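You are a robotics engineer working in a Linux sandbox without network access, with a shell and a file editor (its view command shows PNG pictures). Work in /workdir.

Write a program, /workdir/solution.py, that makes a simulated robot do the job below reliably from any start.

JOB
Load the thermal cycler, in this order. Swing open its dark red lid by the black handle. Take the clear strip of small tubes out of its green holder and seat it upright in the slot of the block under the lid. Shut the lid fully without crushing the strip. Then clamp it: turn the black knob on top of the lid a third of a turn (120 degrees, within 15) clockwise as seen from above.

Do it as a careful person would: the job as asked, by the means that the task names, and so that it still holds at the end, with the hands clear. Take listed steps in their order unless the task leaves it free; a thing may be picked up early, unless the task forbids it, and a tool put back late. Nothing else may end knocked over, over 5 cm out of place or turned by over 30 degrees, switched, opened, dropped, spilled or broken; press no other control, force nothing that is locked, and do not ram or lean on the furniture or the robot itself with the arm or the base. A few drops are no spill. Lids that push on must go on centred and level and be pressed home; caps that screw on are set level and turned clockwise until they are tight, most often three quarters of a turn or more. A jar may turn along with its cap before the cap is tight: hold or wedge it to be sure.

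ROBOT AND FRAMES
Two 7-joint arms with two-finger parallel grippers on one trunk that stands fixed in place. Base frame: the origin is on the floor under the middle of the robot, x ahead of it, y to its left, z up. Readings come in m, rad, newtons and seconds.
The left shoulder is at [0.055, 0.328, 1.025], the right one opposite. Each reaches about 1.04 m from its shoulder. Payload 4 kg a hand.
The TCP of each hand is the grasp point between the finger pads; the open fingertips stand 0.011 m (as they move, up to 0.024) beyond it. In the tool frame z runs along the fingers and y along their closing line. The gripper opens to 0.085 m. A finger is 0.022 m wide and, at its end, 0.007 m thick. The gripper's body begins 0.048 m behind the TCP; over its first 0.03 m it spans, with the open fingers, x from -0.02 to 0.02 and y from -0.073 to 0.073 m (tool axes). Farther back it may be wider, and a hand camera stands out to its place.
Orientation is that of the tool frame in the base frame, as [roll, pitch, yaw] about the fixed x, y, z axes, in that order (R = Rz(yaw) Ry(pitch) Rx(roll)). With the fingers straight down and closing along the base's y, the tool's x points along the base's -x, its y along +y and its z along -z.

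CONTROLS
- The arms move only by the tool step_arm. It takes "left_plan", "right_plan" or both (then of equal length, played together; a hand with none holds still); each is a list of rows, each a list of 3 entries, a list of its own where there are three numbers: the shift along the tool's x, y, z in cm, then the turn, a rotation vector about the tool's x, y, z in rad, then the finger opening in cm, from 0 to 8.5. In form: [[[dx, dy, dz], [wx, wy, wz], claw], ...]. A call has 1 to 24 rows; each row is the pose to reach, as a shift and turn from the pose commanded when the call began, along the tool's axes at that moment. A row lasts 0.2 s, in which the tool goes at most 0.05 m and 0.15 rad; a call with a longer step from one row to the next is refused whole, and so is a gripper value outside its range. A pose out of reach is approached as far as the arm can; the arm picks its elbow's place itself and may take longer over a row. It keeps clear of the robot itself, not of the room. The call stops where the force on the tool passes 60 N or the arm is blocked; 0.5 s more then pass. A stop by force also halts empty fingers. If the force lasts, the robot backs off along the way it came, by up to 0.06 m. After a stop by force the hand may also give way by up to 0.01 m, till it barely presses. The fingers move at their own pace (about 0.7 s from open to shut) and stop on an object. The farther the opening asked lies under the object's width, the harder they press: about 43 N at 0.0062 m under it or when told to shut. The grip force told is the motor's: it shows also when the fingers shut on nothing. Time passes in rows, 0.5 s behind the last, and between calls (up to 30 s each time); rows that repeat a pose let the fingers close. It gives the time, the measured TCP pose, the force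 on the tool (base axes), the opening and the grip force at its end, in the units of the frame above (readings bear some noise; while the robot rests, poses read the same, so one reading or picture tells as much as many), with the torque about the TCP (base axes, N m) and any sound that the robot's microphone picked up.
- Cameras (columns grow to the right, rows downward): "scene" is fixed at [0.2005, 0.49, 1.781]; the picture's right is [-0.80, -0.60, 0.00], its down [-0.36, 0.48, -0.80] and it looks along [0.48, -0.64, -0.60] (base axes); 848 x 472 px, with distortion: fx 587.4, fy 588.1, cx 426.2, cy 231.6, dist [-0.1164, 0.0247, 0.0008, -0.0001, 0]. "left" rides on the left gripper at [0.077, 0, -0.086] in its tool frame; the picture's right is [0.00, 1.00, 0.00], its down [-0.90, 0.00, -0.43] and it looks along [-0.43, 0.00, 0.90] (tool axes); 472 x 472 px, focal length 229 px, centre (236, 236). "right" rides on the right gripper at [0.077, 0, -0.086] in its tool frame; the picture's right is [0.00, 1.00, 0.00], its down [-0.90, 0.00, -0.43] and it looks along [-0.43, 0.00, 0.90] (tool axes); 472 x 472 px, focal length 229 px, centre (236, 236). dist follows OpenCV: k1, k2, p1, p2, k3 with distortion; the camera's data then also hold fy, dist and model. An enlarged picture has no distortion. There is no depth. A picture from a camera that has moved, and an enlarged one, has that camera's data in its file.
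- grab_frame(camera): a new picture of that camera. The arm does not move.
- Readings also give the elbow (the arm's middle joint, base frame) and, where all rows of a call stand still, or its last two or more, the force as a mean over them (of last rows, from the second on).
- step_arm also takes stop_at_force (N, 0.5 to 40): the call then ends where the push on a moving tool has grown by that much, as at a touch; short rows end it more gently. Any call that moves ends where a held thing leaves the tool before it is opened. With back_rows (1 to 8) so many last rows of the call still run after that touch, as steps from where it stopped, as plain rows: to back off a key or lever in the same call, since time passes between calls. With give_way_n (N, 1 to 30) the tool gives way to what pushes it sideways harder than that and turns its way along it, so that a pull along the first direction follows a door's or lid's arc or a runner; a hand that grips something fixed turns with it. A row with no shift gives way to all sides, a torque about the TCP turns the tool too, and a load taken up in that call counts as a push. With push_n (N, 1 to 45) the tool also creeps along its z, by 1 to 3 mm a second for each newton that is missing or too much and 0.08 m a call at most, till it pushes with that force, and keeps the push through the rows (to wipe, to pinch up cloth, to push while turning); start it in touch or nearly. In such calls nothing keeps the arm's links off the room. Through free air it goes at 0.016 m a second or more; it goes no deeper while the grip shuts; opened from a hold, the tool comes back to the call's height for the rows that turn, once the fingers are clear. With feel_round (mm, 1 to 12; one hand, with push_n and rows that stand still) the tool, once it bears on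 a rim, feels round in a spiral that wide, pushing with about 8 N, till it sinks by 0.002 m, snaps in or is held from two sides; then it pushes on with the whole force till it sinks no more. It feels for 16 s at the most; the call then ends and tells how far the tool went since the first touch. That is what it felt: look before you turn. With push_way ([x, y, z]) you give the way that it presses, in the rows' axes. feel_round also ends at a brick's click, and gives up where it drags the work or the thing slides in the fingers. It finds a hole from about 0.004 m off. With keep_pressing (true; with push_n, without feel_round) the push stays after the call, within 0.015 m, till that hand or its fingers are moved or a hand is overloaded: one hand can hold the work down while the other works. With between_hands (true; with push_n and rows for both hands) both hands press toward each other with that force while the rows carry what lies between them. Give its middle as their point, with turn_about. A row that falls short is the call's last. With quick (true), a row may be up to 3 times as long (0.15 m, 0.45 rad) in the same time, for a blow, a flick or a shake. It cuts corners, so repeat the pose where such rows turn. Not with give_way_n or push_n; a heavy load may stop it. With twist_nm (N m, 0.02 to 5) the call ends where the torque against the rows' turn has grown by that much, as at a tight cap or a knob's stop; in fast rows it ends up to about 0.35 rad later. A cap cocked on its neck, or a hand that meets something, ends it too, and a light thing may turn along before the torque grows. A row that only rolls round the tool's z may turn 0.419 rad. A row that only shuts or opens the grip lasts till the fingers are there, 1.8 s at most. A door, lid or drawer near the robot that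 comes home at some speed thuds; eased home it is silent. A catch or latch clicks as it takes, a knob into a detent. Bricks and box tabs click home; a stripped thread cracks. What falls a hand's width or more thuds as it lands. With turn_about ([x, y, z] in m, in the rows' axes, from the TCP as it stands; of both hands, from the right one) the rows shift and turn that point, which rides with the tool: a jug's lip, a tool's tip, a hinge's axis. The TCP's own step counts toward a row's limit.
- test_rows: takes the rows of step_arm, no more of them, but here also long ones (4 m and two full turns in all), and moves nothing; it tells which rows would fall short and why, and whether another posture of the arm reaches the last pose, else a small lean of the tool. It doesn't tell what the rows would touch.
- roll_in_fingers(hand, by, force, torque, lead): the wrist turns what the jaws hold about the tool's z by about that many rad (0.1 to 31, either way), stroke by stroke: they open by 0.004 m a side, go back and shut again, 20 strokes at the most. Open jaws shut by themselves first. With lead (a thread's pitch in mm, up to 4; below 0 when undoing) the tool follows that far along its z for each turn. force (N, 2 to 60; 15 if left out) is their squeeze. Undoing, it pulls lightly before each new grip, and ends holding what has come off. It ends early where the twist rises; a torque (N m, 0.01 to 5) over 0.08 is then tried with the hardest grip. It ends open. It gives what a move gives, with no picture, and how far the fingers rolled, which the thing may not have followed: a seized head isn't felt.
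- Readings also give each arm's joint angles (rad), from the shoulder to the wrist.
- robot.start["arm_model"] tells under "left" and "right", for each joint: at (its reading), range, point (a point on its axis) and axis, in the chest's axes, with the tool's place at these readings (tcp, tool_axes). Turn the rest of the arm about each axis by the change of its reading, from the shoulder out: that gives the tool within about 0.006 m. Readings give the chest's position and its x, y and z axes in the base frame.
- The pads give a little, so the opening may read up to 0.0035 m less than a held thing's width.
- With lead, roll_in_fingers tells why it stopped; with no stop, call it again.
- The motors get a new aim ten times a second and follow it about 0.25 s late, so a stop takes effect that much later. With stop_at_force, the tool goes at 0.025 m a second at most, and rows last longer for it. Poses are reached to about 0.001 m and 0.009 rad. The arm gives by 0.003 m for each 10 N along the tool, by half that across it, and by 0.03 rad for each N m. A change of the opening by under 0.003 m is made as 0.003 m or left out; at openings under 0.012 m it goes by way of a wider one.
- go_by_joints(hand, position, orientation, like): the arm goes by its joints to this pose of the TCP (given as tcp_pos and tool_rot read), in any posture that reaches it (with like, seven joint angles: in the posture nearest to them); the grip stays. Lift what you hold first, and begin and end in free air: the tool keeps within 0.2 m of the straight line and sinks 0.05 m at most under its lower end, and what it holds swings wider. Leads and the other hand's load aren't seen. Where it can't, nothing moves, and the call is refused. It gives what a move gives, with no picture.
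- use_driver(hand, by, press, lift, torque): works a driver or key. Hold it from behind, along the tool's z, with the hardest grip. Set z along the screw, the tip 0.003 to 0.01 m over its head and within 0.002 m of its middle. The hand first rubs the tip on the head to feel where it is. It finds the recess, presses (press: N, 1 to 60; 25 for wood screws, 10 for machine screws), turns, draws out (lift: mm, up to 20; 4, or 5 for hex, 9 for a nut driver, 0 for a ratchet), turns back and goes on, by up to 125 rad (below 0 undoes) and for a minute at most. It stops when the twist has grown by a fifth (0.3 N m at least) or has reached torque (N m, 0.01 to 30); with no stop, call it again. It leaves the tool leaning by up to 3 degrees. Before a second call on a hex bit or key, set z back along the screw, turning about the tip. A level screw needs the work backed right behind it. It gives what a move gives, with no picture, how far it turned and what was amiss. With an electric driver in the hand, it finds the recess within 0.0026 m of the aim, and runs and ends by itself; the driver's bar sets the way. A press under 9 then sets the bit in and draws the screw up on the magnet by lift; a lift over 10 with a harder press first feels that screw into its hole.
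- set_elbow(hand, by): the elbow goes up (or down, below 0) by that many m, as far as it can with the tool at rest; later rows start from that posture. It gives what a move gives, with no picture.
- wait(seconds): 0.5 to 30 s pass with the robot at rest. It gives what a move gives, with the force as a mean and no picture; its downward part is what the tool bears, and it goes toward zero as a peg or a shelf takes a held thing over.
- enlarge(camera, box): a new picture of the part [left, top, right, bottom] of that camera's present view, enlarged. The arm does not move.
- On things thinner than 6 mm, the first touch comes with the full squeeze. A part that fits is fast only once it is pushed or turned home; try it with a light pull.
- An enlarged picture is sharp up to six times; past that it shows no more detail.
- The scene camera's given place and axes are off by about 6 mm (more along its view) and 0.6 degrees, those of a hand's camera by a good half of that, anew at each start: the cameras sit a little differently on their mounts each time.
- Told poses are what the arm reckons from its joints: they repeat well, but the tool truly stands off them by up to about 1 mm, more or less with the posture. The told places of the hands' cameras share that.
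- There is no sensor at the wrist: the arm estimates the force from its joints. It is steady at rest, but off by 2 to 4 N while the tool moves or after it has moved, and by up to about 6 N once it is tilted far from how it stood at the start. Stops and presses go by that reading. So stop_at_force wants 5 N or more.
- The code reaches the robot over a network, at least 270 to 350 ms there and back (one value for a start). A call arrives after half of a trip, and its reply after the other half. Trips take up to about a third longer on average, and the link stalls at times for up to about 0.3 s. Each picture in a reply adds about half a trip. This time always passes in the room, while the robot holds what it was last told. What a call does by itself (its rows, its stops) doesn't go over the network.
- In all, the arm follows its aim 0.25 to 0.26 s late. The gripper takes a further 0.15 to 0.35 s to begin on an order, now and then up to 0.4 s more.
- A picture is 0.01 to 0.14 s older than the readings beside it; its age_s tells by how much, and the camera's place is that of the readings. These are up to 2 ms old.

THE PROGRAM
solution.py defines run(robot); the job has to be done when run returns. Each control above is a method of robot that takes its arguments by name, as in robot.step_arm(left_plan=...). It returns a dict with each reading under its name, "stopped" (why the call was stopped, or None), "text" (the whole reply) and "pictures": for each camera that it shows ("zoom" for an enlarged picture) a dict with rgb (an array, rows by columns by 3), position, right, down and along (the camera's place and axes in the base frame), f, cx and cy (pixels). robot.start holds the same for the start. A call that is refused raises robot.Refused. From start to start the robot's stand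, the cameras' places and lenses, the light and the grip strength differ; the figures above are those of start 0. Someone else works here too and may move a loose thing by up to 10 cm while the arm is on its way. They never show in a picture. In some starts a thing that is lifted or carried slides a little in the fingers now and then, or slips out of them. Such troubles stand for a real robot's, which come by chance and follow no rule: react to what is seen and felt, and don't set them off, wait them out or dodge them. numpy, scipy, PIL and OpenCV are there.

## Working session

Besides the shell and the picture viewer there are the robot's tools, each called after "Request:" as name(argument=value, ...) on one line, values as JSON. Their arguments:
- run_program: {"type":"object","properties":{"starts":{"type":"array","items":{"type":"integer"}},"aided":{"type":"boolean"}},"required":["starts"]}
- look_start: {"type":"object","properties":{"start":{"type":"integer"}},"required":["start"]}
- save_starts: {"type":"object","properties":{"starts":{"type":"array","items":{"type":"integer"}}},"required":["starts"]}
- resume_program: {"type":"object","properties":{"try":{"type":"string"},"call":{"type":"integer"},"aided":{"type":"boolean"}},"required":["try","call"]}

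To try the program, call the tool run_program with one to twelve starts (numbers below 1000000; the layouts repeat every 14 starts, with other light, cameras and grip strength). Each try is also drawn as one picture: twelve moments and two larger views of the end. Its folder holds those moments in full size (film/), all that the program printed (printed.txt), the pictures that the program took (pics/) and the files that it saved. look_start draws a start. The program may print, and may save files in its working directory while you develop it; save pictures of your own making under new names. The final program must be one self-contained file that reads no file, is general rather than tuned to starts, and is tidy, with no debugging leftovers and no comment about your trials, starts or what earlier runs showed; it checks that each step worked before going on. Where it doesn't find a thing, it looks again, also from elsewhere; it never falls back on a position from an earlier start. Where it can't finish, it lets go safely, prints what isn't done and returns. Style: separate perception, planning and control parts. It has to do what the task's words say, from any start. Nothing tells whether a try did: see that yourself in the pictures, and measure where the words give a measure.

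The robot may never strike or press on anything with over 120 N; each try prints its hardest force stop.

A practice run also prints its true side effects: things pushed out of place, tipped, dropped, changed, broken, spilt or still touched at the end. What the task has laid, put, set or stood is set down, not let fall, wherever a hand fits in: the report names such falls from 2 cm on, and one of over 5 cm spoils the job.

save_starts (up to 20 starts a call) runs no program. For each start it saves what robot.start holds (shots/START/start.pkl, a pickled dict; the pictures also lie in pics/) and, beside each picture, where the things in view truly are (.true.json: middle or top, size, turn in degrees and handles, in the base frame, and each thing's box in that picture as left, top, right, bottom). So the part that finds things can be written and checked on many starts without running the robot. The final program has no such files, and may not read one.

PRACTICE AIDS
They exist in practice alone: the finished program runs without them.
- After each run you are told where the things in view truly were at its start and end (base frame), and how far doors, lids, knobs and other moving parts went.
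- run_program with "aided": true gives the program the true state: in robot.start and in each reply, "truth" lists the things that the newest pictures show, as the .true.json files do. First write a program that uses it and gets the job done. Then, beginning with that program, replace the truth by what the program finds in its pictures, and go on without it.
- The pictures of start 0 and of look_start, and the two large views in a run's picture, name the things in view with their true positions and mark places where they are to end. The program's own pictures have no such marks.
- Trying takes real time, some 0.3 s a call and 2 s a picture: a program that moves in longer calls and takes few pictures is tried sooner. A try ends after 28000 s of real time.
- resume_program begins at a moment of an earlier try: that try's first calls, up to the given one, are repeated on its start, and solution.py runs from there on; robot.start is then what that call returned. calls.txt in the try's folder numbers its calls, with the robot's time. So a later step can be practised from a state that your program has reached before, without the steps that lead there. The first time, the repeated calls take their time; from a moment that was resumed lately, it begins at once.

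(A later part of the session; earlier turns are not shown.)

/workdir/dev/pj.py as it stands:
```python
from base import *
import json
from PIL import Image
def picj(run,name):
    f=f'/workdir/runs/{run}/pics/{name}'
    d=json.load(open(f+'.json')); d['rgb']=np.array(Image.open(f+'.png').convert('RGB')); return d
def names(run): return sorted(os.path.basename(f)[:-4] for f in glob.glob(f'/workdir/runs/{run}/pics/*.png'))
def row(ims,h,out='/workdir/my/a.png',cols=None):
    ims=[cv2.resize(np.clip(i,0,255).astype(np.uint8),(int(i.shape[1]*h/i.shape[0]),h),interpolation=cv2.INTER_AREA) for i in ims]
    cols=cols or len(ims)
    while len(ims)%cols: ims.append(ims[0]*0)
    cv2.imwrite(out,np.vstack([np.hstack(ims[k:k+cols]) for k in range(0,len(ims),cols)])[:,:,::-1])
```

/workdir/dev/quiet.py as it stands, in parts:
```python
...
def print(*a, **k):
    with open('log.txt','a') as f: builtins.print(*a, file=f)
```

```bash
cd /workdir/dev; cp ../solution.py old/final_candidate_2.py
```

```text
(no output)
```

Request:
run_program(starts=[62,63,64,65,66,67,68,69,70,71,72,73])

```text
start 62: the program ran to its end; ended at 156 s after 79 calls; force stops 0; side effects: none; picture: runs/030_start62/film.png
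truly, at the start (base frame, m): cycler lid middle [0.849, 0.09, 1.078], turned to -0.0 degrees (shut 0.0, open 95.0); reaction tube strip middle [0.56, -0.15, 0.929], turned -90.0 degrees; cycler clamp knob middle [0.85, 0.09, 1.108], turned to 0.0 degrees (shut 0.0, open 120.0); cuvette middle [0.59, 0.332, 0.939], turned -90.0 degrees; cuvette middle [0.59, 0.368, 0.939], turned -90.0 degrees; cuvette middle [0.59, 0.296, 0.939], turned -90.0 degrees; cuvette middle [0.59, 0.404, 0.939], turned -90.0 degrees; cuvette rack middle [0.59, 0.35, 0.921], turned -90.0 degrees; strip holder middle [0.56, -0.15, 0.917], turned -90.0 degrees; cycler cycles dial middle [0.643, 0.17, 0.981], turned to 0.0 degrees (shut 0.0, open 120.0); photometer power switch middle [0.646, 0.53, 0.97], turned to 7.0 degrees (shut -7.0, open 7.0); cycler start button middle [0.652, 0.095, 0.98], slid to -0.0 (shut 0.0, open 0.004); gel tank volts dial middle [0.72, -0.475, 0.985], turned to 0.0 degrees (shut 0.0, open 120.0); gel tank lid middle [0.745, -0.35, 0.976], turned to -0.0 degrees (shut 0.0, open 105.0); cycler stop button middle [0.652, 0.045, 0.98], slid to -0.0 (shut 0.0, open 0.004)
truly, at the end (base frame, m): cycler lid middle [0.849, 0.09, 1.078], turned to -0.0 degrees (shut 0.0, open 95.0); reaction tube strip middle [0.84, 0.091, 1.058], turned -90.0 degrees; cycler block top [0.84, 0.09, 1.043], turned -90.0 degrees; cycler clamp knob middle [0.85, 0.09, 1.108], turned to 120.0 degrees (shut 0.0, open 120.0); cycler start button middle [0.652, 0.095, 0.98], slid to -0.0 (shut 0.0, open 0.004); cycler stop button middle [0.652, 0.045, 0.98], slid to -0.0 (shut 0.0, open 0.004); cycler cycles dial middle [0.643, 0.17, 0.981], turned to 0.0 degrees (shut 0.0, open 120.0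); cycler power switch middle [0.653, -0.008, 0.983], turned to 7.0 degrees (shut -7.0, open 7.0); thermal cycler middle [0.81, 0.09, 0.982], turned -90.0 degrees; cuvette middle [0.59, 0.296, 0.939], turned -90.0 degrees; cuvette middle [0.59, 0.332, 0.939], turned -90.0 degrees; strip holder middle [0.56, -0.15, 0.917], turned -90.0 degrees; cuvette middle [0.59, 0.368, 0.939], turned -90.0 degrees; cuvette rack middle [0.59, 0.35, 0.921], turned -90.0 degrees; glass beaker middle [0.85, -0.16, 0.965], turned -90.0 degrees; cuvette middle [0.59, 0.404, 0.939], turned -90.0 degrees
truly, parts that move: cycler lid turns from 0 (shut) to 95 (open) degrees: -0 at the start, -0 to 79 on the way, -0 at the end; cycler clamp knob turns from 0 (shut) to 120 (open) degrees: 0 at the start, 0 to 120 on the way, 120 at the end; cycler cycles dial turns from 0 (shut) to 120 (open) degrees: 0 at the start, 0 to 0 on the way, 0 at the end; photometer power switch turns from -7 (shut) to 7 (open) degrees: 7 at the start, 7 to 7 on the way, 7 at the end; cycler start button slides from 0 (shut) to 4 (open) mm: -0 at the start, -0 to -0 on the way, -0 at the end; gel tank volts dial turns from 0 (shut) to 120 (open) degrees: 0 at the start, 0 to 0 on the way, 0 at the end; gel tank lid turns from 0 (shut) to 105 (open) degrees: -0 at the start, -0 to -0 on the way, -0 at the end; cycler stop button slides from 0 (shut) to 4 (open) mm: -0 at the start, -0 to -0 on the way, -0 at the end
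The strip is seated, and the lid is shut and clamped.

start 63: the program ran to its end; ended at 157 s after 80 calls; force stops 0; side effects: none; picture: runs/030_start63/film.png
truly, at the start (base frame, m): cycler lid middle [0.899, 0.09, 1.078], turned to -0.0 degrees (shut 0.0, open 95.0); reaction tube strip middle [0.61, -0.15, 0.929], turned -90.0 degrees; cycler clamp knob middle [0.9, 0.09, 1.108], turned to 0.0 degrees (shut 0.0, open 120.0); cuvette middle [0.64, 0.332, 0.939], turned -90.0 degrees; cuvette middle [0.64, 0.368, 0.939], turned -90.0 degrees; cuvette middle [0.64, 0.296, 0.939], turned -90.0 degrees; cuvette middle [0.64, 0.404, 0.939], turned -90.0 degrees; cuvette rack middle [0.64, 0.35, 0.921], turned -90.0 degrees; strip holder middle [0.61, -0.15, 0.917], turned -90.0 degrees; cycler cycles dial middle [0.693, 0.17, 0.981], turned to 0.0 degrees (shut 0.0, open 120.0); photometer power switch middle [0.696, 0.53, 0.97], turned to 7.0 degrees (shut -7.0, open 7.0); cycler start button middle [0.702, 0.095, 0.98], slid to -0.0 (shut 0.0, open 0.004); gel tank volts dial middle [0.77, -0.475, 0.985], turned to 0.0 degrees (shut 0.0, open 120.0); gel tank lid middle [0.795, -0.35, 0.976], turned to -0.0 degrees (shut 0.0, open 105.0)
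truly, at the end (base frame, m): cycler lid middle [0.899, 0.09, 1.078], turned to -0.0 degrees (shut 0.0, open 95.0); reaction tube strip middle [0.89, 0.09, 1.058], turned -90.0 degrees; cycler block top [0.89, 0.09, 1.043], turned -90.0 degrees; cycler clamp knob middle [0.9, 0.09, 1.108], turned to 119.4 degrees (shut 0.0, open 120.0); cycler start button middle [0.702, 0.095, 0.98], slid to -0.0 (shut 0.0, open 0.004); cycler stop button middle [0.702, 0.045, 0.98], slid to -0.0 (shut 0.0, open 0.004); cycler cycles dial middle [0.693, 0.17, 0.981], turned to 0.0 degrees (shut 0.0, open 120.0); cycler power switch middle [0.703, -0.008, 0.983], turned to 7.0 degrees (shut -7.0, open 7.0); thermal cycler middle [0.86, 0.09, 0.982], turned -90.0 degrees; cuvette middle [0.64, 0.296, 0.939], turned -90.0 degrees; cuvette middle [0.64, 0.332, 0.939], turned -90.0 degrees; strip holder middle [0.61, -0.15, 0.917], turned -90.0 degrees; cuvette middle [0.64, 0.368, 0.939], turned -90.0 degrees; cuvette rack middle [0.64, 0.35, 0.921], turned -90.0 degrees; glass beaker middle [0.9, -0.16, 0.965], turned -90.0 degrees
truly, parts that move: cycler lid turns from 0 (shut) to 95 (open) degrees: -0 at the start, -0 to 78.4 on the way, -0 at the end; cycler clamp knob turns from 0 (shut) to 120 (open) degrees: 0 at the start, 0 to 119.4 on the way, 119.4 at the end; cycler cycles dial turns from 0 (shut) to 120 (open) degrees: 0 at the start, 0 to 0 on the way, 0 at the end; photometer power switch turns from -7 (shut) to 7 (open) degrees: 7 at the start, 7 to 7 on the way, 7 at the end; cycler start button slides from 0 (shut) to 4 (open) mm: -0 at the start, -0 to -0 on the way, -0 at the end; gel tank volts dial turns from 0 (shut) to 120 (open) degrees: 0 at the start,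 0 to 0 on the way, 0 at the end; gel tank lid turns from 0 (shut) to 105 (open) degrees: -0 at the start, -0 to -0 on the way, -0 at the end; cycler stop button slides from 0 (shut) to 4 (open) mm: -0 at the start, -0 to -0 on the way, -0 at the end
The strip is seated, and the lid is shut and clamped.

start 64: the program ran to its end; ended at 156 s after 79 calls; force stops 0; side effects: none; picture: runs/030_start64/film.png
truly, at the start (base frame, m): cycler lid middle [0.899, 0.14, 1.078], turned to -0.0 degrees (shut 0.0, open 95.0); reaction tube strip middle [0.61, -0.1, 0.929], turned -90.0 degrees; cycler clamp knob middle [0.9, 0.14, 1.108], turned to 0.0 degrees (shut 0.0, open 120.0); cuvette middle [0.64, 0.346, 0.939], turned -90.0 degrees; cuvette middle [0.64, 0.382, 0.939], turned -90.0 degrees; cuvette middle [0.64, 0.418, 0.939], turned -90.0 degrees; cuvette rack middle [0.64, 0.4, 0.921], turned -90.0 degrees; cuvette middle [0.64, 0.454, 0.939], turned -90.0 degrees; cycler cycles dial middle [0.693, 0.22, 0.981], turned to 0.0 degrees (shut 0.0, open 120.0); strip holder middle [0.61, -0.1, 0.917], turned -90.0 degrees; cycler start button middle [0.702, 0.145, 0.98], slid to -0.0 (shut 0.0, open 0.004); gel tank volts dial middle [0.77, -0.425, 0.985], turned to 0.0 degrees (shut 0.0, open 120.0); cycler stop button middle [0.702, 0.095, 0.98], slid to -0.0 (shut 0.0, open 0.004); gel tank lid middle [0.795, -0.3, 0.976], turned to -0.0 degrees (shut 0.0, open 105.0)
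truly, at the end (base frame, m): cycler lid middle [0.899, 0.14, 1.078], turned to -0.0 degrees (shut 0.0, open 95.0); reaction tube strip middle [0.89, 0.139, 1.058], turned -90.0 degrees; cycler block top [0.89, 0.14, 1.043], turned -90.0 degrees; cycler clamp knob middle [0.9, 0.14, 1.108], turned to 120.0 degrees (shut 0.0, open 120.0); cycler start button middle [0.702, 0.145, 0.98], slid to -0.0 (shut 0.0, open 0.004); cycler stop button middle [0.702, 0.095, 0.98], slid to -0.0 (shut 0.0, open 0.004); cycler cycles dial middle [0.693, 0.22, 0.981], turned to 0.0 degrees (shut 0.0, open 120.0); cycler power switch middle [0.703, 0.042, 0.983], turned to 7.0 degrees (shut -7.0, open 7.0); thermal cycler middle [0.86, 0.14, 0.982], turned -90.0 degrees; tip box lid middle [0.95, 0.35, 0.962], turned -82.0 degrees; strip holder middle [0.61, -0.1, 0.917], turned -90.0 degrees; glass beaker middle [0.9, -0.11, 0.965], turned -90.0 degrees; pipette tip box middle [0.95, 0.35, 0.936], turned -82.0 degrees; gel tray middle [0.64, -0.66, 0.925], turned -90.0 degrees
truly, parts that move: cycler lid turns from 0 (shut) to 95 (open) degrees: -0 at the start, -0 to 77.8 on the way, -0 at the end; cycler clamp knob turns from 0 (shut) to 120 (open) degrees: 0 at the start, 0 to 120 on the way, 120 at the end; cycler cycles dial turns from 0 (shut) to 120 (open) degrees: 0 at the start, 0 to 0 on the way, 0 at the end; cycler start button slides from 0 (shut) to 4 (open) mm: -0 at the start, -0 to -0 on the way, -0 at the end; gel tank volts dial turns from 0 (shut) to 120 (open) degrees: 0 at the start, 0 to 0 on the way, 0 at the end; cycler stop button slides from 0 (shut) to 4 (open) mm: -0 at the start, -0 to -0 on the way, -0 at the end; gel tank lid turns from 0 (shut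) to 105 (open) degrees: -0 at the start, -0 to -0 on the way, -0 at the end; cycler power switch turns from -7 (shut) to 7 (open) degrees: 7 at the start, 7 to 7 on the way, 7 at the end
The strip is seated, and the lid is shut and clamped.

start 65: the program ran to its end; ended at 159 s after 79 calls; force stops 0; side effects: none; picture: runs/030_start65/film.png
truly, at the start (base frame, m): cycler lid middle [0.849, 0.09, 1.078], turned to -0.0 degrees (shut 0.0, open 95.0); reaction tube strip middle [0.56, -0.15, 0.929], turned -90.0 degrees; cycler clamp knob middle [0.85, 0.09, 1.108], turned to 0.0 degrees (shut 0.0, open 120.0); cuvette middle [0.59, 0.332, 0.939], turned -90.0 degrees; cuvette middle [0.59, 0.368, 0.939], turned -90.0 degrees; cuvette middle [0.59, 0.296, 0.939], turned -90.0 degrees; cuvette middle [0.59, 0.404, 0.939], turned -90.0 degrees; cuvette rack middle [0.59, 0.35, 0.921], turned -90.0 degrees; strip holder middle [0.56, -0.15, 0.917], turned -90.0 degrees; cycler cycles dial middle [0.643, 0.17, 0.981], turned to 0.0 degrees (shut 0.0, open 120.0); photometer power switch middle [0.646, 0.53, 0.97], turned to 7.0 degrees (shut -7.0, open 7.0); cycler start button middle [0.652, 0.095, 0.98], slid to -0.0 (shut 0.0, open 0.004); gel tank volts dial middle [0.72, -0.475, 0.985], turned to 0.0 degrees (shut 0.0, open 120.0); gel tank lid middle [0.745, -0.35, 0.976], turned to -0.0 degrees (shut 0.0, open 105.0); photometer read button middle [0.635, 0.62, 0.961], slid to -0.0 (shut 0.0, open 0.004); cycler stop button middle [0.652, 0.045, 0.98], slid to -0.0 (shut 0.0, open 0.004)
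truly, at the end (base frame, m): cycler lid middle [0.849, 0.09, 1.078], turned to -0.0 degrees (shut 0.0, open 95.0); reaction tube strip middle [0.84, 0.09, 1.058], turned -90.0 degrees; cycler block top [0.84, 0.09, 1.043], turned -90.0 degrees; cycler clamp knob middle [0.85, 0.09, 1.108], turned to 119.5 degrees (shut 0.0, open 120.0); cycler start button middle [0.652, 0.095, 0.98], slid to -0.0 (shut 0.0, open 0.004); cycler stop button middle [0.652, 0.045, 0.98], slid to -0.0 (shut 0.0, open 0.004); cycler cycles dial middle [0.643, 0.17, 0.981], turned to 0.0 degrees (shut 0.0, open 120.0); cycler power switch middle [0.653, -0.008, 0.983], turned to 7.0 degrees (shut -7.0, open 7.0); thermal cycler middle [0.81, 0.09, 0.982], turned -90.0 degrees; cuvette middle [0.59, 0.296, 0.939], turned -90.0 degrees; tip box lid middle [0.9, 0.3, 0.962], turned -82.0 degrees; cuvette rack middle [0.59, 0.35, 0.921], turned -90.0 degrees; strip holder middle [0.56, -0.15, 0.917], turned -90.0 degrees; glass beaker middle [0.85, -0.16, 0.965], turned -90.0 degrees; pipette tip box middle [0.9, 0.3, 0.936], turned -82.0 degrees; gel tray middle [0.59, -0.71, 0.925], turned -90.0 degrees
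truly, parts that move: cycler lid turns from 0 (shut) to 95 (open) degrees: -0 at the start, -0 to 78.3 on the way, -0 at the end; cycler clamp knob turns from 0 (shut) to 120 (open) degrees: 0 at the start, 0 to 119.5 on the way, 119.5 at the end; cycler cycles dial turns from 0 (shut) to 120 (open) degrees: 0 at the start, 0 to 0 on the way, 0 at the end; photometer power switch turns from -7 (shut) to 7 (open) degrees: 7 at the start, 7 to 7 on the way, 7 at the end; cycler start button slides from 0 (shut) to 4 (open) mm: -0 at the start, -0 to -0 on the way, -0 at the end; gel tank volts dial turns from 0 (shut) to 120 (open) degrees: 0 at the start, 0 to 0 on the way, 0 at the end; gel tank lid turns from 0 (shut) to 105 (open) degrees: -0 at the start, -0 to -0 on the way, -0 at the end; photometer read button slides from 0 (shut) to 4 (open) mm: -0 at the start, -0 to -0 on the way, -0 at the end
The strip is seated, and the lid is shut and clamped.

start 66: the program ran to its end; ended at 270 s after 118 calls; force stops 0; side effects: none; picture: runs/030_start66/film.png
truly, at the start (base frame, m): cycler lid middle [0.899, 0.09, 1.078], turned to -0.0 degrees (shut 0.0, open 95.0); reaction tube strip middle [0.61, -0.15, 0.929], turned -90.0 degrees; cycler clamp knob middle [0.9, 0.09, 1.108], turned to 0.0 degrees (shut 0.0, open 120.0); cuvette middle [0.64, 0.332, 0.939], turned -90.0 degrees; cuvette middle [0.64, 0.368, 0.939], turned -90.0 degrees; cuvette middle [0.64, 0.296, 0.939], turned -90.0 degrees; cuvette middle [0.64, 0.404, 0.939], turned -90.0 degrees; cuvette rack middle [0.64, 0.35, 0.921], turned -90.0 degrees; strip holder middle [0.61, -0.15, 0.917], turned -90.0 degrees; cycler cycles dial middle [0.693, 0.17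, 0.981], turned to 0.0 degrees (shut 0.0, open 120.0); photometer power switch middle [0.696, 0.53, 0.97], turned to 7.0 degrees (shut -7.0, open 7.0); cycler start button middle [0.702, 0.095, 0.98], slid to -0.0 (shut 0.0, open 0.004); gel tank lid middle [0.795, -0.35, 0.976], turned to -0.0 degrees (shut 0.0, open 105.0)
truly, at the end (base frame, m): cycler lid middle [0.899, 0.09, 1.078], turned to -0.0 degrees (shut 0.0, open 95.0); reaction tube strip middle [0.889, 0.089, 1.058], turned 91.0 degrees; cycler block top [0.89, 0.09, 1.043], turned -90.0 degrees; cycler clamp knob middle [0.9, 0.09, 1.108], turned to 120.0 degrees (shut 0.0, open 120.0); cycler start button middle [0.702, 0.095, 0.98], slid to -0.0 (shut 0.0, open 0.004); cycler stop button middle [0.702, 0.045, 0.98], slid to -0.0 (shut 0.0, open 0.004); cycler cycles dial middle [0.693, 0.17, 0.981], turned to 0.0 degrees (shut 0.0, open 120.0); cycler power switch middle [0.703, -0.008, 0.983], turned to 7.0 degrees (shut -7.0, open 7.0); thermal cycler middle [0.86, 0.09, 0.982], turned -90.0 degrees; cuvette middle [0.64, 0.296, 0.939], turned -90.0 degrees; tip box lid middle [0.95, 0.3, 0.962], turned -82.0 degrees; strip holder middle [0.61, -0.15, 0.917], turned -90.0 degrees; cuvette rack middle [0.64, 0.35, 0.921], turned -90.0 degrees; glass beaker middle [0.9, -0.16, 0.965], turned -90.0 degrees
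truly, parts that move: cycler lid turns from 0 (shut) to 95 (open) degrees: -0 at the start, -0 to 79.1 on the way, -0 at the end; cycler clamp knob turns from 0 (shut) to 120 (open) degrees: 0 at the start, 0 to 120 on the way, 120 at the end; cycler cycles dial turns from 0 (shut) to 120 (open) degrees: 0 at the start, 0 to 0 on the way, 0 at the end; photometer power switch turns from -7 (shut) to 7 (open) degrees: 7 at the start, 7 to 7 on the way, 7 at the end; cycler start button slides from 0 (shut) to 4 (open) mm: -0 at the start, -0 to -0 on the way, -0 at the end; gel tank lid turns from 0 (shut) to 105 (open) degrees: -0 at the start, -0 to -0 on the way, -0 at the end; cycler stop button slides from 0 (shut) to 4 (open) mm: -0 at the start, -0 to -0 on the way, -0 at the end; cycler power switch turns from -7 (shut) to 7 (open) degrees: 7 at the start, 7 to 7 on the way, 7 at the end
The strip is seated, and the lid is shut and clamped.

start 67: the program ran to its end; ended at 161 s after 80 calls; force stops 0; side effects: none; picture: runs/030_start67/film.png
truly, at the start (base frame, m): cycler lid middle [0.899, 0.14, 1.078], turned to -0.0 degrees (shut 0.0, open 95.0); reaction tube strip middle [0.61, -0.1, 0.929], turned -90.0 degrees; cycler clamp knob middle [0.9, 0.14, 1.108], turned to 0.0 degrees (shut 0.0, open 120.0); cuvette middle [0.64, 0.346, 0.939], turned -90.0 degrees; cuvette middle [0.64, 0.382, 0.939], turned -90.0 degrees; cuvette middle [0.64, 0.418, 0.939], turned -90.0 degrees; cuvette rack middle [0.64, 0.4, 0.921], turned -90.0 degrees; cuvette middle [0.64, 0.454, 0.939], turned -90.0 degrees; cycler cycles dial middle [0.693, 0.22, 0.981], turned to 0.0 degrees (shut 0.0, open 120.0); strip holder middle [0.61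, -0.1, 0.917], turned -90.0 degrees; cycler start button middle [0.702, 0.145, 0.98], slid to -0.0 (shut 0.0, open 0.004); cycler stop button middle [0.702, 0.095, 0.98], slid to -0.0 (shut 0.0, open 0.004); photometer power switch middle [0.696, 0.58, 0.97], turned to 7.0 degrees (shut -7.0, open 7.0); gel tank lid middle [0.795, -0.3, 0.976], turned to -0.0 degrees (shut 0.0, open 105.0)
truly, at the end (base frame, m): cycler lid middle [0.899, 0.14, 1.078], turned to -0.0 degrees (shut 0.0, open 95.0); reaction tube strip middle [0.89, 0.14, 1.058], turned -90.0 degrees; cycler block top [0.89, 0.14, 1.043], turned -90.0 degrees; cycler clamp knob middle [0.9, 0.14, 1.108], turned to 120.0 degrees (shut 0.0, open 120.0); cycler start button middle [0.702, 0.145, 0.98], slid to -0.0 (shut 0.0, open 0.004); cycler stop button middle [0.702, 0.095, 0.98], slid to -0.0 (shut 0.0, open 0.004); cycler cycles dial middle [0.693, 0.22, 0.981], turned to 0.0 degrees (shut 0.0, open 120.0); cycler power switch middle [0.703, 0.042, 0.983], turned to 7.0 degrees (shut -7.0, open 7.0); thermal cycler middle [0.86, 0.14, 0.982], turned -90.0 degrees; cuvette middle [0.64, 0.346, 0.939], turned -90.0 degrees; cuvette middle [0.64, 0.382, 0.939], turned -90.0 degrees; strip holder middle [0.61, -0.1, 0.917], turned -90.0 degrees; cuvette middle [0.64, 0.418, 0.939], turned -90.0 degrees; cuvette rack middle [0.64, 0.4, 0.921], turned -90.0 degrees; glass beaker middle [0.9, -0.11, 0.965], turned -90.0 degrees; cuvette middle [0.64, 0.454, 0.939], turned -90.0 degrees
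truly, parts that move: cycler lid turns from 0 (shut) to 95 (open) degrees: -0 at the start, -0 to 77.9 on the way, -0 at the end; cycler clamp knob turns from 0 (shut) to 120 (open) degrees: 0 at the start, 0 to 120 on the way, 120 at the end; cycler cycles dial turns from 0 (shut) to 120 (open) degrees: 0 at the start, 0 to 0 on the way, 0 at the end; cycler start button slides from 0 (shut) to 4 (open) mm: -0 at the start, -0 to -0 on the way, -0 at the end; cycler stop button slides from 0 (shut) to 4 (open) mm: -0 at the start, -0 to -0 on the way, -0 at the end; photometer power switch turns from -7 (shut) to 7 (open) degrees: 7 at the start, 7 to 7 on the way, 7 at the end; gel tank lid turns from 0 (shut) to 105 (open) degrees: -0 at the start, -0 to -0 on the way, -0 at the end; cycler power switch turns from -7 (shut) to 7 (open) degrees: 7 at the start, 7 to 7 on the way, 7 at the end
The strip is seated, and the lid is shut and clamped.

start 68: the program ran to its end; ended at 156 s after 80 calls; force stops 0; side effects: none; picture: runs/030_start68/film.png
truly, at the start (base frame, m): cycler lid middle [0.899, 0.14, 1.078], turned to -0.0 degrees (shut 0.0, open 95.0); reaction tube strip middle [0.61, -0.1, 0.929], turned -90.0 degrees; cycler clamp knob middle [0.9, 0.14, 1.108], turned to 0.0 degrees (shut 0.0, open 120.0); cuvette middle [0.64, 0.346, 0.939], turned -90.0 degrees; cuvette middle [0.64, 0.382, 0.939], turned -90.0 degrees; cuvette middle [0.64, 0.418, 0.939], turned -90.0 degrees; cuvette rack middle [0.64, 0.4, 0.921], turned -90.0 degrees; cuvette middle [0.64, 0.454, 0.939], turned -90.0 degrees; cycler cycles dial middle [0.693, 0.22, 0.981], turned to 0.0 degrees (shut 0.0, open 120.0); strip holder middle [0.61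, -0.1, 0.917], turned -90.0 degrees; cycler start button middle [0.702, 0.145, 0.98], slid to -0.0 (shut 0.0, open 0.004); gel tank volts dial middle [0.77, -0.425, 0.985], turned to 0.0 degrees (shut 0.0, open 120.0); cycler stop button middle [0.702, 0.095, 0.98], slid to -0.0 (shut 0.0, open 0.004); gel tank lid middle [0.795, -0.3, 0.976], turned to -0.0 degrees (shut 0.0, open 105.0)
truly, at the end (base frame, m): cycler lid middle [0.899, 0.14, 1.078], turned to -0.0 degrees (shut 0.0, open 95.0); reaction tube strip middle [0.89, 0.14, 1.058], turned -90.0 degrees; cycler block top [0.89, 0.14, 1.043], turned -90.0 degrees; cycler clamp knob middle [0.9, 0.14, 1.108], turned to 120.0 degrees (shut 0.0, open 120.0); cycler start button middle [0.702, 0.145, 0.98], slid to -0.0 (shut 0.0, open 0.004); cycler stop button middle [0.702, 0.095, 0.98], slid to -0.0 (shut 0.0, open 0.004); cycler cycles dial middle [0.693, 0.22, 0.981], turned to 0.0 degrees (shut 0.0, open 120.0); cycler power switch middle [0.703, 0.042, 0.983], turned to 7.0 degrees (shut -7.0, open 7.0); thermal cycler middle [0.86, 0.14, 0.982], turned -90.0 degrees; strip holder middle [0.61, -0.1, 0.917], turned -90.0 degrees; tip box lid middle [0.95, 0.35, 0.962], turned -82.0 degrees; glass beaker middle [0.9, -0.11, 0.965], turned -90.0 degrees; gel tray middle [0.64, -0.66, 0.925], turned -90.0 degrees
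truly, parts that move: cycler lid turns from 0 (shut) to 95 (open) degrees: -0 at the start, -0 to 78.4 on the way, -0 at the end; cycler clamp knob turns from 0 (shut) to 120 (open) degrees: 0 at the start, 0 to 120 on the way, 120 at the end; cycler cycles dial turns from 0 (shut) to 120 (open) degrees: 0 at the start, 0 to 0 on the way, 0 at the end; cycler start button slides from 0 (shut) to 4 (open) mm: -0 at the start, -0 to -0 on the way, -0 at the end; gel tank volts dial turns from 0 (shut) to 120 (open) degrees: 0 at the start, 0 to 0 on the way, 0 at the end; cycler stop button slides from 0 (shut) to 4 (open) mm: -0 at the start, -0 to -0 on the way, -0 at the end; gel tank lid turns from 0 (shut) to 105 (open) degrees: -0 at the start, -0 to -0 on the way, -0 at the end; cycler power switch turns from -7 (shut) to 7 (open) degrees: 7 at the start, 7 to 7 on the way, 7 at the end
The strip is seated, and the lid is shut and clamped.

start 69: the program ran to its end; ended at 267 s after 116 calls; force stops 0; side effects: none; picture: runs/030_start69/film.png
truly, at the start (base frame, m): cycler lid middle [0.899, 0.14, 1.078], turned to -0.0 degrees (shut 0.0, open 95.0); reaction tube strip middle [0.61, -0.1, 0.929], turned -90.0 degrees; cycler clamp knob middle [0.9, 0.14, 1.108], turned to 0.0 degrees (shut 0.0, open 120.0); cuvette middle [0.64, 0.346, 0.939], turned -90.0 degrees; cuvette middle [0.64, 0.382, 0.939], turned -90.0 degrees; cuvette middle [0.64, 0.418, 0.939], turned -90.0 degrees; cuvette rack middle [0.64, 0.4, 0.921], turned -90.0 degrees; cuvette middle [0.64, 0.454, 0.939], turned -90.0 degrees; cycler cycles dial middle [0.693, 0.22, 0.981], turned to 0.0 degrees (shut 0.0, open 120.0); strip holder middle [0.61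, -0.1, 0.917], turned -90.0 degrees; cycler start button middle [0.702, 0.145, 0.98], slid to -0.0 (shut 0.0, open 0.004); gel tank volts dial middle [0.77, -0.425, 0.985], turned to 0.0 degrees (shut 0.0, open 120.0); cycler stop button middle [0.702, 0.095, 0.98], slid to -0.0 (shut 0.0, open 0.004); photometer power switch middle [0.696, 0.58, 0.97], turned to 7.0 degrees (shut -7.0, open 7.0); gel tank lid middle [0.795, -0.3, 0.976], turned to -0.0 degrees (shut 0.0, open 105.0)
truly, at the end (base frame, m): cycler lid middle [0.899, 0.14, 1.078], turned to -0.0 degrees (shut 0.0, open 95.0); reaction tube strip middle [0.89, 0.138, 1.058], turned -90.0 degrees; cycler block top [0.89, 0.14, 1.043], turned -90.0 degrees; cycler clamp knob middle [0.9, 0.14, 1.108], turned to 120.0 degrees (shut 0.0, open 120.0); cycler start button middle [0.702, 0.145, 0.98], slid to -0.0 (shut 0.0, open 0.004); cycler stop button middle [0.702, 0.095, 0.98], slid to -0.0 (shut 0.0, open 0.004); cycler cycles dial middle [0.693, 0.22, 0.981], turned to 0.0 degrees (shut 0.0, open 120.0); cycler power switch middle [0.703, 0.042, 0.983], turned to 7.0 degrees (shut -7.0, open 7.0); thermal cycler middle [0.86, 0.14, 0.982], turned -90.0 degrees; cuvette middle [0.64, 0.346, 0.939], turned -90.0 degrees; strip holder middle [0.61, -0.1, 0.917], turned -90.0 degrees; cuvette rack middle [0.64, 0.4, 0.921], turned -90.0 degrees; tip box lid middle [0.95, 0.35, 0.962], turned -82.0 degrees; glass beaker middle [0.9, -0.11, 0.965], turned -90.0 degrees; gel tray middle [0.64, -0.66, 0.925], turned -90.0 degrees
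truly, parts that move: cycler lid turns from 0 (shut) to 95 (open) degrees: -0 at the start, -0 to 78 on the way, -0 at the end; cycler clamp knob turns from 0 (shut) to 120 (open) degrees: 0 at the start, 0 to 120 on the way, 120 at the end; cycler cycles dial turns from 0 (shut) to 120 (open) degrees: 0 at the start, 0 to 0 on the way, 0 at the end; cycler start button slides from 0 (shut) to 4 (open) mm: -0 at the start, -0 to -0 on the way, -0 at the end; gel tank volts dial turns from 0 (shut) to 120 (open) degrees: 0 at the start, 0 to 0 on the way, 0 at the end; cycler stop button slides from 0 (shut) to 4 (open) mm: -0 at the start, -0 to -0 on the way, -0 at the end; photometer power switch turns from -7 (shut) to 7 (open) degrees: 7 at the start, 7 to 7 on the way, 7 at the end; gel tank lid turns from 0 (shut) to 105 (open) degrees: -0 at the start, -0 to -0 on the way, -0 at the end
The strip is seated, and the lid is shut and clamped.

start 70: the program ran to its end; ended at 378 s after 147 calls; force stops 0; side effects: none; picture: runs/030_start70/film.png
truly, at the start (base frame, m): cycler lid middle [0.849, 0.09, 1.078], turned to -0.0 degrees (shut 0.0, open 95.0); reaction tube strip middle [0.56, -0.15, 0.929], turned -90.0 degrees; cycler clamp knob middle [0.85, 0.09, 1.108], turned to 0.0 degrees (shut 0.0, open 120.0); cuvette middle [0.59, 0.332, 0.939], turned -90.0 degrees; cuvette middle [0.59, 0.368, 0.939], turned -90.0 degrees; cuvette middle [0.59, 0.296, 0.939], turned -90.0 degrees; cuvette middle [0.59, 0.404, 0.939], turned -90.0 degrees; cuvette rack middle [0.59, 0.35, 0.921], turned -90.0 degrees; strip holder middle [0.56, -0.15, 0.917], turned -90.0 degrees; cycler cycles dial middle [0.643, 0.17, 0.981],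 turned to 0.0 degrees (shut 0.0, open 120.0); photometer power switch middle [0.646, 0.53, 0.97], turned to 7.0 degrees (shut -7.0, open 7.0); cycler start button middle [0.652, 0.095, 0.98], slid to -0.0 (shut 0.0, open 0.004); gel tank volts dial middle [0.72, -0.475, 0.985], turned to 0.0 degrees (shut 0.0, open 120.0); gel tank lid middle [0.745, -0.35, 0.976], turned to -0.0 degrees (shut 0.0, open 105.0); photometer read button middle [0.635, 0.62, 0.961], slid to -0.0 (shut 0.0, open 0.004); cycler stop button middle [0.652, 0.045, 0.98], slid to -0.0 (shut 0.0, open 0.004)
truly, at the end (base frame, m): cycler lid middle [0.849, 0.09, 1.078], turned to -0.0 degrees (shut 0.0, open 95.0); reaction tube strip middle [0.839, 0.09, 1.058], turned 91.0 degrees; cycler block top [0.84, 0.09, 1.043], turned -90.0 degrees; cycler clamp knob middle [0.85, 0.09, 1.108], turned to 119.6 degrees (shut 0.0, open 120.0); cycler start button middle [0.652, 0.095, 0.98], slid to -0.0 (shut 0.0, open 0.004); cycler stop button middle [0.652, 0.045, 0.98], slid to -0.0 (shut 0.0, open 0.004); cycler cycles dial middle [0.643, 0.17, 0.981], turned to 0.0 degrees (shut 0.0, open 120.0); cycler power switch middle [0.653, -0.008, 0.983], turned to 7.0 degrees (shut -7.0, open 7.0); thermal cycler middle [0.81, 0.09, 0.982], turned -90.0 degrees; cuvette middle [0.59, 0.296, 0.939], turned -90.0 degrees; tip box lid middle [0.9, 0.3, 0.962], turned -82.0 degrees; cuvette rack middle [0.59, 0.35, 0.921], turned -90.0 degrees; strip holder middle [0.56, -0.15, 0.917], turned -90.0 degrees; glass beaker middle [0.85, -0.16, 0.965], turned -90.0 degrees; pipette tip box middle [0.9, 0.3, 0.936], turned -82.0 degrees; gel tray middle [0.59, -0.71, 0.925], turned -90.0 degrees
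truly, parts that move: cycler lid turns from 0 (shut) to 95 (open) degrees: -0 at the start, -0 to 77.2 on the way, -0 at the end; cycler clamp knob turns from 0 (shut) to 120 (open) degrees: 0 at the start, 0 to 119.6 on the way, 119.6 at the end; cycler cycles dial turns from 0 (shut) to 120 (open) degrees: 0 at the start, 0 to 0 on the way, 0 at the end; photometer power switch turns from -7 (shut) to 7 (open) degrees: 7 at the start, 7 to 7 on the way, 7 at the end; cycler start button slides from 0 (shut) to 4 (open) mm: -0 at the start, -0 to -0 on the way, -0 at the end; gel tank volts dial turns from 0 (shut) to 120 (open) degrees: 0 at the start, 0 to 0 on the way, 0 at the end; gel tank lid turns from 0 (shut) to 105 (open) degrees: -0 at the start, -0 to -0 on the way, -0 at the end; photometer read button slides from 0 (shut) to 4 (open) mm: -0 at the start, -0 to -0 on the way, -0 at the end
The strip is seated, and the lid is shut and clamped.

start 71: the program ran to its end; ended at 163 s after 79 calls; force stops 0; side effects: none; picture: runs/030_start71/film.png
truly, at the start (base frame, m): cycler lid middle [0.899, 0.09, 1.078], turned to -0.0 degrees (shut 0.0, open 95.0); reaction tube strip middle [0.61, -0.15, 0.929], turned -90.0 degrees; cycler clamp knob middle [0.9, 0.09, 1.108], turned to 0.0 degrees (shut 0.0, open 120.0); cuvette middle [0.64, 0.332, 0.939], turned -90.0 degrees; cuvette middle [0.64, 0.368, 0.939], turned -90.0 degrees; cuvette middle [0.64, 0.296, 0.939], turned -90.0 degrees; cuvette middle [0.64, 0.404, 0.939], turned -90.0 degrees; cuvette rack middle [0.64, 0.35, 0.921], turned -90.0 degrees; strip holder middle [0.61, -0.15, 0.917], turned -90.0 degrees; cycler cycles dial middle [0.693, 0.17,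 0.981], turned to 0.0 degrees (shut 0.0, open 120.0); photometer power switch middle [0.696, 0.53, 0.97], turned to 7.0 degrees (shut -7.0, open 7.0); cycler start button middle [0.702, 0.095, 0.98], slid to -0.0 (shut 0.0, open 0.004); gel tank lid middle [0.795, -0.35, 0.976], turned to -0.0 degrees (shut 0.0, open 105.0)
truly, at the end (base frame, m): cycler lid middle [0.899, 0.09, 1.078], turned to -0.0 degrees (shut 0.0, open 95.0); reaction tube strip middle [0.89, 0.09, 1.058], turned -90.0 degrees; cycler block top [0.89, 0.09, 1.043], turned -90.0 degrees; cycler clamp knob middle [0.9, 0.09, 1.108], turned to 119.9 degrees (shut 0.0, open 120.0); cycler start button middle [0.702, 0.095, 0.98], slid to -0.0 (shut 0.0, open 0.004); cycler stop button middle [0.702, 0.045, 0.98], slid to -0.0 (shut 0.0, open 0.004); cycler cycles dial middle [0.693, 0.17, 0.981], turned to 0.0 degrees (shut 0.0, open 120.0); cycler power switch middle [0.703, -0.008, 0.983], turned to 7.0 degrees (shut -7.0, open 7.0); thermal cycler middle [0.86, 0.09, 0.982], turned -90.0 degrees; cuvette middle [0.64, 0.296, 0.939], turned -90.0 degrees; cuvette middle [0.64, 0.332, 0.939], turned -90.0 degrees; strip holder middle [0.61, -0.15, 0.917], turned -90.0 degrees; tip box lid middle [0.95, 0.3, 0.962], turned -82.0 degrees; cuvette middle [0.64, 0.368, 0.939], turned -90.0 degrees; cuvette rack middle [0.64, 0.35, 0.921], turned -90.0 degrees; glass beaker middle [0.9, -0.16, 0.965], turned -90.0 degrees
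truly, parts that move: cycler lid turns from 0 (shut) to 95 (open) degrees: -0 at the start, -0 to 76.5 on the way, -0 at the end; cycler clamp knob turns from 0 (shut) to 120 (open) degrees: 0 at the start, 0 to 120 on the way, 119.9 at the end; cycler cycles dial turns from 0 (shut) to 120 (open) degrees: 0 at the start, 0 to 0 on the way, 0 at the end; photometer power switch turns from -7 (shut) to 7 (open) degrees: 7 at the start, 7 to 7 on the way, 7 at the end; cycler start button slides from 0 (shut) to 4 (open) mm: -0 at the start, -0 to -0 on the way, -0 at the end; gel tank lid turns from 0 (shut) to 105 (open) degrees: -0 at the start, -0 to -0 on the way, -0 at the end; cycler stop button slides from 0 (shut) to 4 (open) mm: -0 at the start, -0 to -0 on the way, -0 at the end; cycler power switch turns from -7 (shut) to 7 (open) degrees: 7 at the start, 7 to 7 on the way, 7 at the end
The strip is seated, and the lid is shut and clamped.

start 72: the program ran to its end; ended at 163 s after 79 calls; force stops 0; side effects: none; picture: runs/030_start72/film.png
truly, at the start (base frame, m): cycler lid middle [0.899, 0.14, 1.078], turned to -0.0 degrees (shut 0.0, open 95.0); reaction tube strip middle [0.61, -0.1, 0.929], turned -90.0 degrees; cycler clamp knob middle [0.9, 0.14, 1.108], turned to 0.0 degrees (shut 0.0, open 120.0); cuvette middle [0.64, 0.346, 0.939], turned -90.0 degrees; cuvette middle [0.64, 0.382, 0.939], turned -90.0 degrees; cuvette middle [0.64, 0.418, 0.939], turned -90.0 degrees; cuvette rack middle [0.64, 0.4, 0.921], turned -90.0 degrees; cuvette middle [0.64, 0.454, 0.939], turned -90.0 degrees; cycler cycles dial middle [0.693, 0.22, 0.981], turned to 0.0 degrees (shut 0.0, open 120.0); strip holder middle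 [0.61, -0.1, 0.917], turned -90.0 degrees; cycler start button middle [0.702, 0.145, 0.98], slid to -0.0 (shut 0.0, open 0.004); gel tank volts dial middle [0.77, -0.425, 0.985], turned to 0.0 degrees (shut 0.0, open 120.0); cycler stop button middle [0.702, 0.095, 0.98], slid to -0.0 (shut 0.0, open 0.004); gel tank lid middle [0.795, -0.3, 0.976], turned to -0.0 degrees (shut 0.0, open 105.0)
truly, at the end (base frame, m): cycler lid middle [0.899, 0.14, 1.078], turned to -0.0 degrees (shut 0.0, open 95.0); reaction tube strip middle [0.89, 0.141, 1.058], turned -90.0 degrees; cycler block top [0.89, 0.14, 1.043], turned -90.0 degrees; cycler clamp knob middle [0.9, 0.14, 1.108], turned to 119.4 degrees (shut 0.0, open 120.0); cycler start button middle [0.702, 0.145, 0.98], slid to -0.0 (shut 0.0, open 0.004); cycler stop button middle [0.702, 0.095, 0.98], slid to -0.0 (shut 0.0, open 0.004); cycler cycles dial middle [0.693, 0.22, 0.981], turned to 0.0 degrees (shut 0.0, open 120.0); cycler power switch middle [0.703, 0.042, 0.983], turned to 7.0 degrees (shut -7.0, open 7.0); thermal cycler middle [0.86, 0.14, 0.982], turned -90.0 degrees; tip box lid middle [0.95, 0.35, 0.962], turned -82.0 degrees; strip holder middle [0.61, -0.1, 0.917], turned -90.0 degrees; glass beaker middle [0.9, -0.11, 0.965], turned -90.0 degrees; pipette tip box middle [0.95, 0.35, 0.936], turned -82.0 degrees; gel tray middle [0.64, -0.66, 0.925], turned -90.0 degrees
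truly, parts that move: cycler lid turns from 0 (shut) to 95 (open) degrees: -0 at the start, -0 to 77.5 on the way, -0 at the end; cycler clamp knob turns from 0 (shut) to 120 (open) degrees: 0 at the start, 0 to 119.4 on the way, 119.4 at the end; cycler cycles dial turns from 0 (shut) to 120 (open) degrees: 0 at the start, 0 to 0 on the way, 0 at the end; cycler start button slides from 0 (shut) to 4 (open) mm: -0 at the start, -0 to -0 on the way, -0 at the end; gel tank volts dial turns from 0 (shut) to 120 (open) degrees: 0 at the start, 0 to 0 on the way, 0 at the end; cycler stop button slides from 0 (shut) to 4 (open) mm: -0 at the start, -0 to -0 on the way, -0 at the end; gel tank lid turns from 0 (shut) to 105 (open) degrees: -0 at the start, -0 to -0 on the way, -0 at the end; cycler power switch turns from -7 (shut) to 7 (open) degrees: 7 at the start, 7 to 7 on the way, 7 at the end
The strip is seated, and the lid is shut and clamped.

start 73: the program ran to its end; ended at 159 s after 79 calls; force stops 0; side effects: none; picture: runs/030_start73/film.png
truly, at the start (base frame, m): cycler lid middle [0.849, 0.09, 1.078], turned to -0.0 degrees (shut 0.0, open 95.0); reaction tube strip middle [0.56, -0.15, 0.929], turned -90.0 degrees; cycler clamp knob middle [0.85, 0.09, 1.108], turned to 0.0 degrees (shut 0.0, open 120.0); cuvette middle [0.59, 0.332, 0.939], turned -90.0 degrees; cuvette middle [0.59, 0.368, 0.939], turned -90.0 degrees; cuvette middle [0.59, 0.296, 0.939], turned -90.0 degrees; cuvette middle [0.59, 0.404, 0.939], turned -90.0 degrees; cuvette rack middle [0.59, 0.35, 0.921], turned -90.0 degrees; strip holder middle [0.56, -0.15, 0.917], turned -90.0 degrees; cycler cycles dial middle [0.643, 0.17, 0.981],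 turned to 0.0 degrees (shut 0.0, open 120.0); photometer power switch middle [0.646, 0.53, 0.97], turned to 7.0 degrees (shut -7.0, open 7.0); cycler start button middle [0.652, 0.095, 0.98], slid to -0.0 (shut 0.0, open 0.004); gel tank volts dial middle [0.72, -0.475, 0.985], turned to 0.0 degrees (shut 0.0, open 120.0); gel tank lid middle [0.745, -0.35, 0.976], turned to -0.0 degrees (shut 0.0, open 105.0); cycler stop button middle [0.652, 0.045, 0.98], slid to -0.0 (shut 0.0, open 0.004); gel tank run button middle [0.72, -0.54, 0.978], slid to -0.0 (shut 0.0, open 0.004)
truly, at the end (base frame, m): cycler lid middle [0.849, 0.09, 1.078], turned to -0.0 degrees (shut 0.0, open 95.0); reaction tube strip middle [0.84, 0.088, 1.058], turned -90.0 degrees; cycler block top [0.84, 0.09, 1.043], turned -90.0 degrees; cycler clamp knob middle [0.85, 0.09, 1.108], turned to 119.8 degrees (shut 0.0, open 120.0); cycler start button middle [0.652, 0.095, 0.98], slid to -0.0 (shut 0.0, open 0.004); cycler stop button middle [0.652, 0.045, 0.98], slid to -0.0 (shut 0.0, open 0.004); cycler cycles dial middle [0.643, 0.17, 0.981], turned to 0.0 degrees (shut 0.0, open 120.0); cycler power switch middle [0.653, -0.008, 0.983], turned to 7.0 degrees (shut -7.0, open 7.0); thermal cycler middle [0.81, 0.09, 0.982], turned -90.0 degrees; cuvette middle [0.59, 0.296, 0.939], turned -90.0 degrees; cuvette middle [0.59, 0.332, 0.939], turned -90.0 degrees; tip box lid middle [0.9, 0.3, 0.962], turned -82.0 degrees; cuvette middle [0.59, 0.368, 0.939], turned -90.0 degrees; cuvette rack middle [0.59, 0.35, 0.921], turned -90.0 degrees; strip holder middle [0.56, -0.15, 0.917], turned -90.0 degrees; glass beaker middle [0.85, -0.16, 0.965], turned -90.0 degrees
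truly, parts that move: cycler lid turns from 0 (shut) to 95 (open) degrees: -0 at the start, -0 to 78.9 on the way, -0 at the end; cycler clamp knob turns from 0 (shut) to 120 (open) degrees: 0 at the start, 0 to 119.8 on the way, 119.8 at the end; cycler cycles dial turns from 0 (shut) to 120 (open) degrees: 0 at the start, 0 to 0 on the way, 0 at the end; photometer power switch turns from -7 (shut) to 7 (open) degrees: 7 at the start, 7 to 7 on the way, 7 at the end; cycler start button slides from 0 (shut) to 4 (open) mm: -0 at the start, -0 to -0 on the way, -0 at the end; gel tank volts dial turns from 0 (shut) to 120 (open) degrees: 0 at the start, 0 to 0 on the way, 0 at the end; gel tank lid turns from 0 (shut) to 105 (open) degrees: -0 at the start, -0 to -0 on the way, -0 at the end; cycler stop button slides from 0 (shut) to 4 (open) mm: -0 at the start, -0 to -0 on the way, -0 at the end
The strip is seated, and the lid is shut and clamped.
```

```bash
cd /workdir/dev; for s in 62 66 69 70; do echo -n "$s: "; awk '{c=substr($4,1,1); printf "%s", c}' ../runs/030_start$s/calls.txt; echo; done; python - <<'E'
from pj import *
ims=[]
for s in (66,69,70):
    r=f'030_start{s}'; N=[n for n in names(r)[3:] if n.endswith('zoom')]
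    k=[i for i,n in enumerate(N) if picj(r,n)['position'][1]<-0.05][0]
    S=N[k+2:k+10]; print(r,S); ims+=[picj(r,n)['rgb'] for n in S]
row(ims,170,cols=8)
E
```

```text
62: gggsesesesesesssssssesesgsgesessessesesesssssesgsessssssssessesssssssessssssses
66: gggsesesesesesssssssesesggsgesessessesseesesessgsssssssssseesesessgsssssesssesesssssesgsessssssssessesssssssessssssses
69: gggsesesesesesssssssesesgsgesessessesseesesessgsssssssssseesesessgsssssessesesssssesgsessssssssessesssssssessssssses
70: gggsesesesesesssssssesesggsgesessessesseesesessgsgggsssssssssssgggseesesessgsssssssssseesesessgsssssesssesessssssesgsessssssssessesssssssessssssses
030_start66 ['043_zoom', '047_zoom', '051_zoom', '052_zoom', '054_zoom', '057_zoom', '076_zoom', '077_zoom']
030_start69 ['042_zoom', '046_zoom', '050_zoom', '051_zoom', '054_zoom', '056_zoom', '076_zoom', '077_zoom']
030_start70 ['043_zoom', '047_zoom', '051_zoom', '052_zoom', '055_zoom', '058_zoom', '090_zoom', '091_zoom']
```

View /workdir/my/a.png

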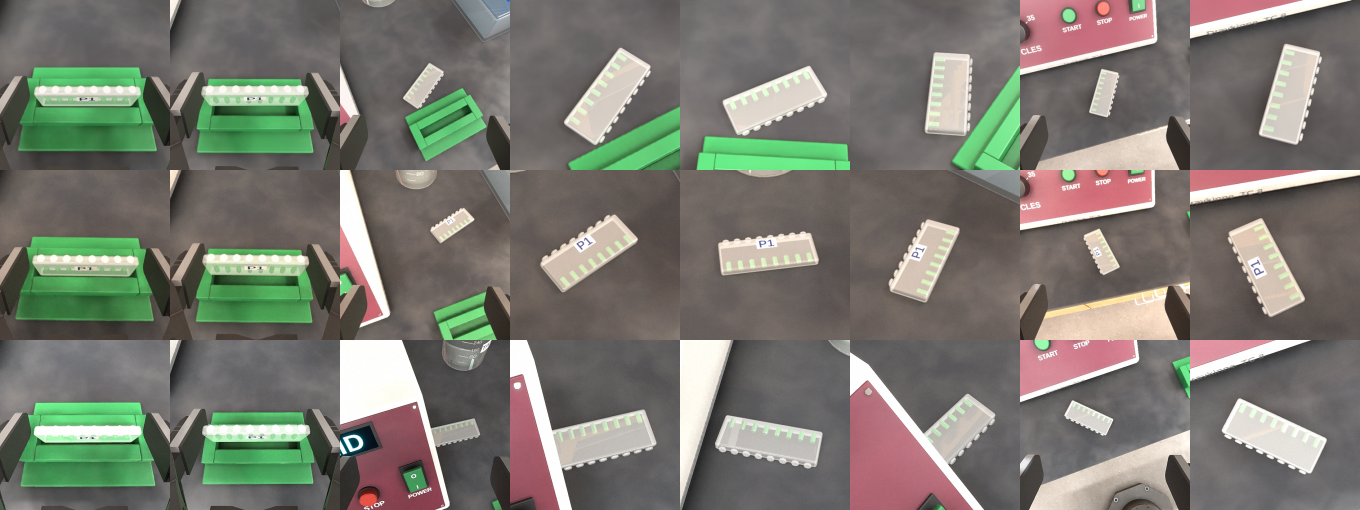

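```bash
cd /workdir && cmp solution.py dev/old/final_candidate_2.py && echo "identical to tested build" && python3 -c "import ast;ast.parse(open('solution.py').read());print('parses')" && wc -l solution.py && grep -nE "open\(|pickle|truth|imwrite|np\.load|np\.save|DEBUG|TODO" solution.py; echo "grep rc: $?"
```

```text
identical to tested build
parses
1266 solution.py
grep rc: 1
```

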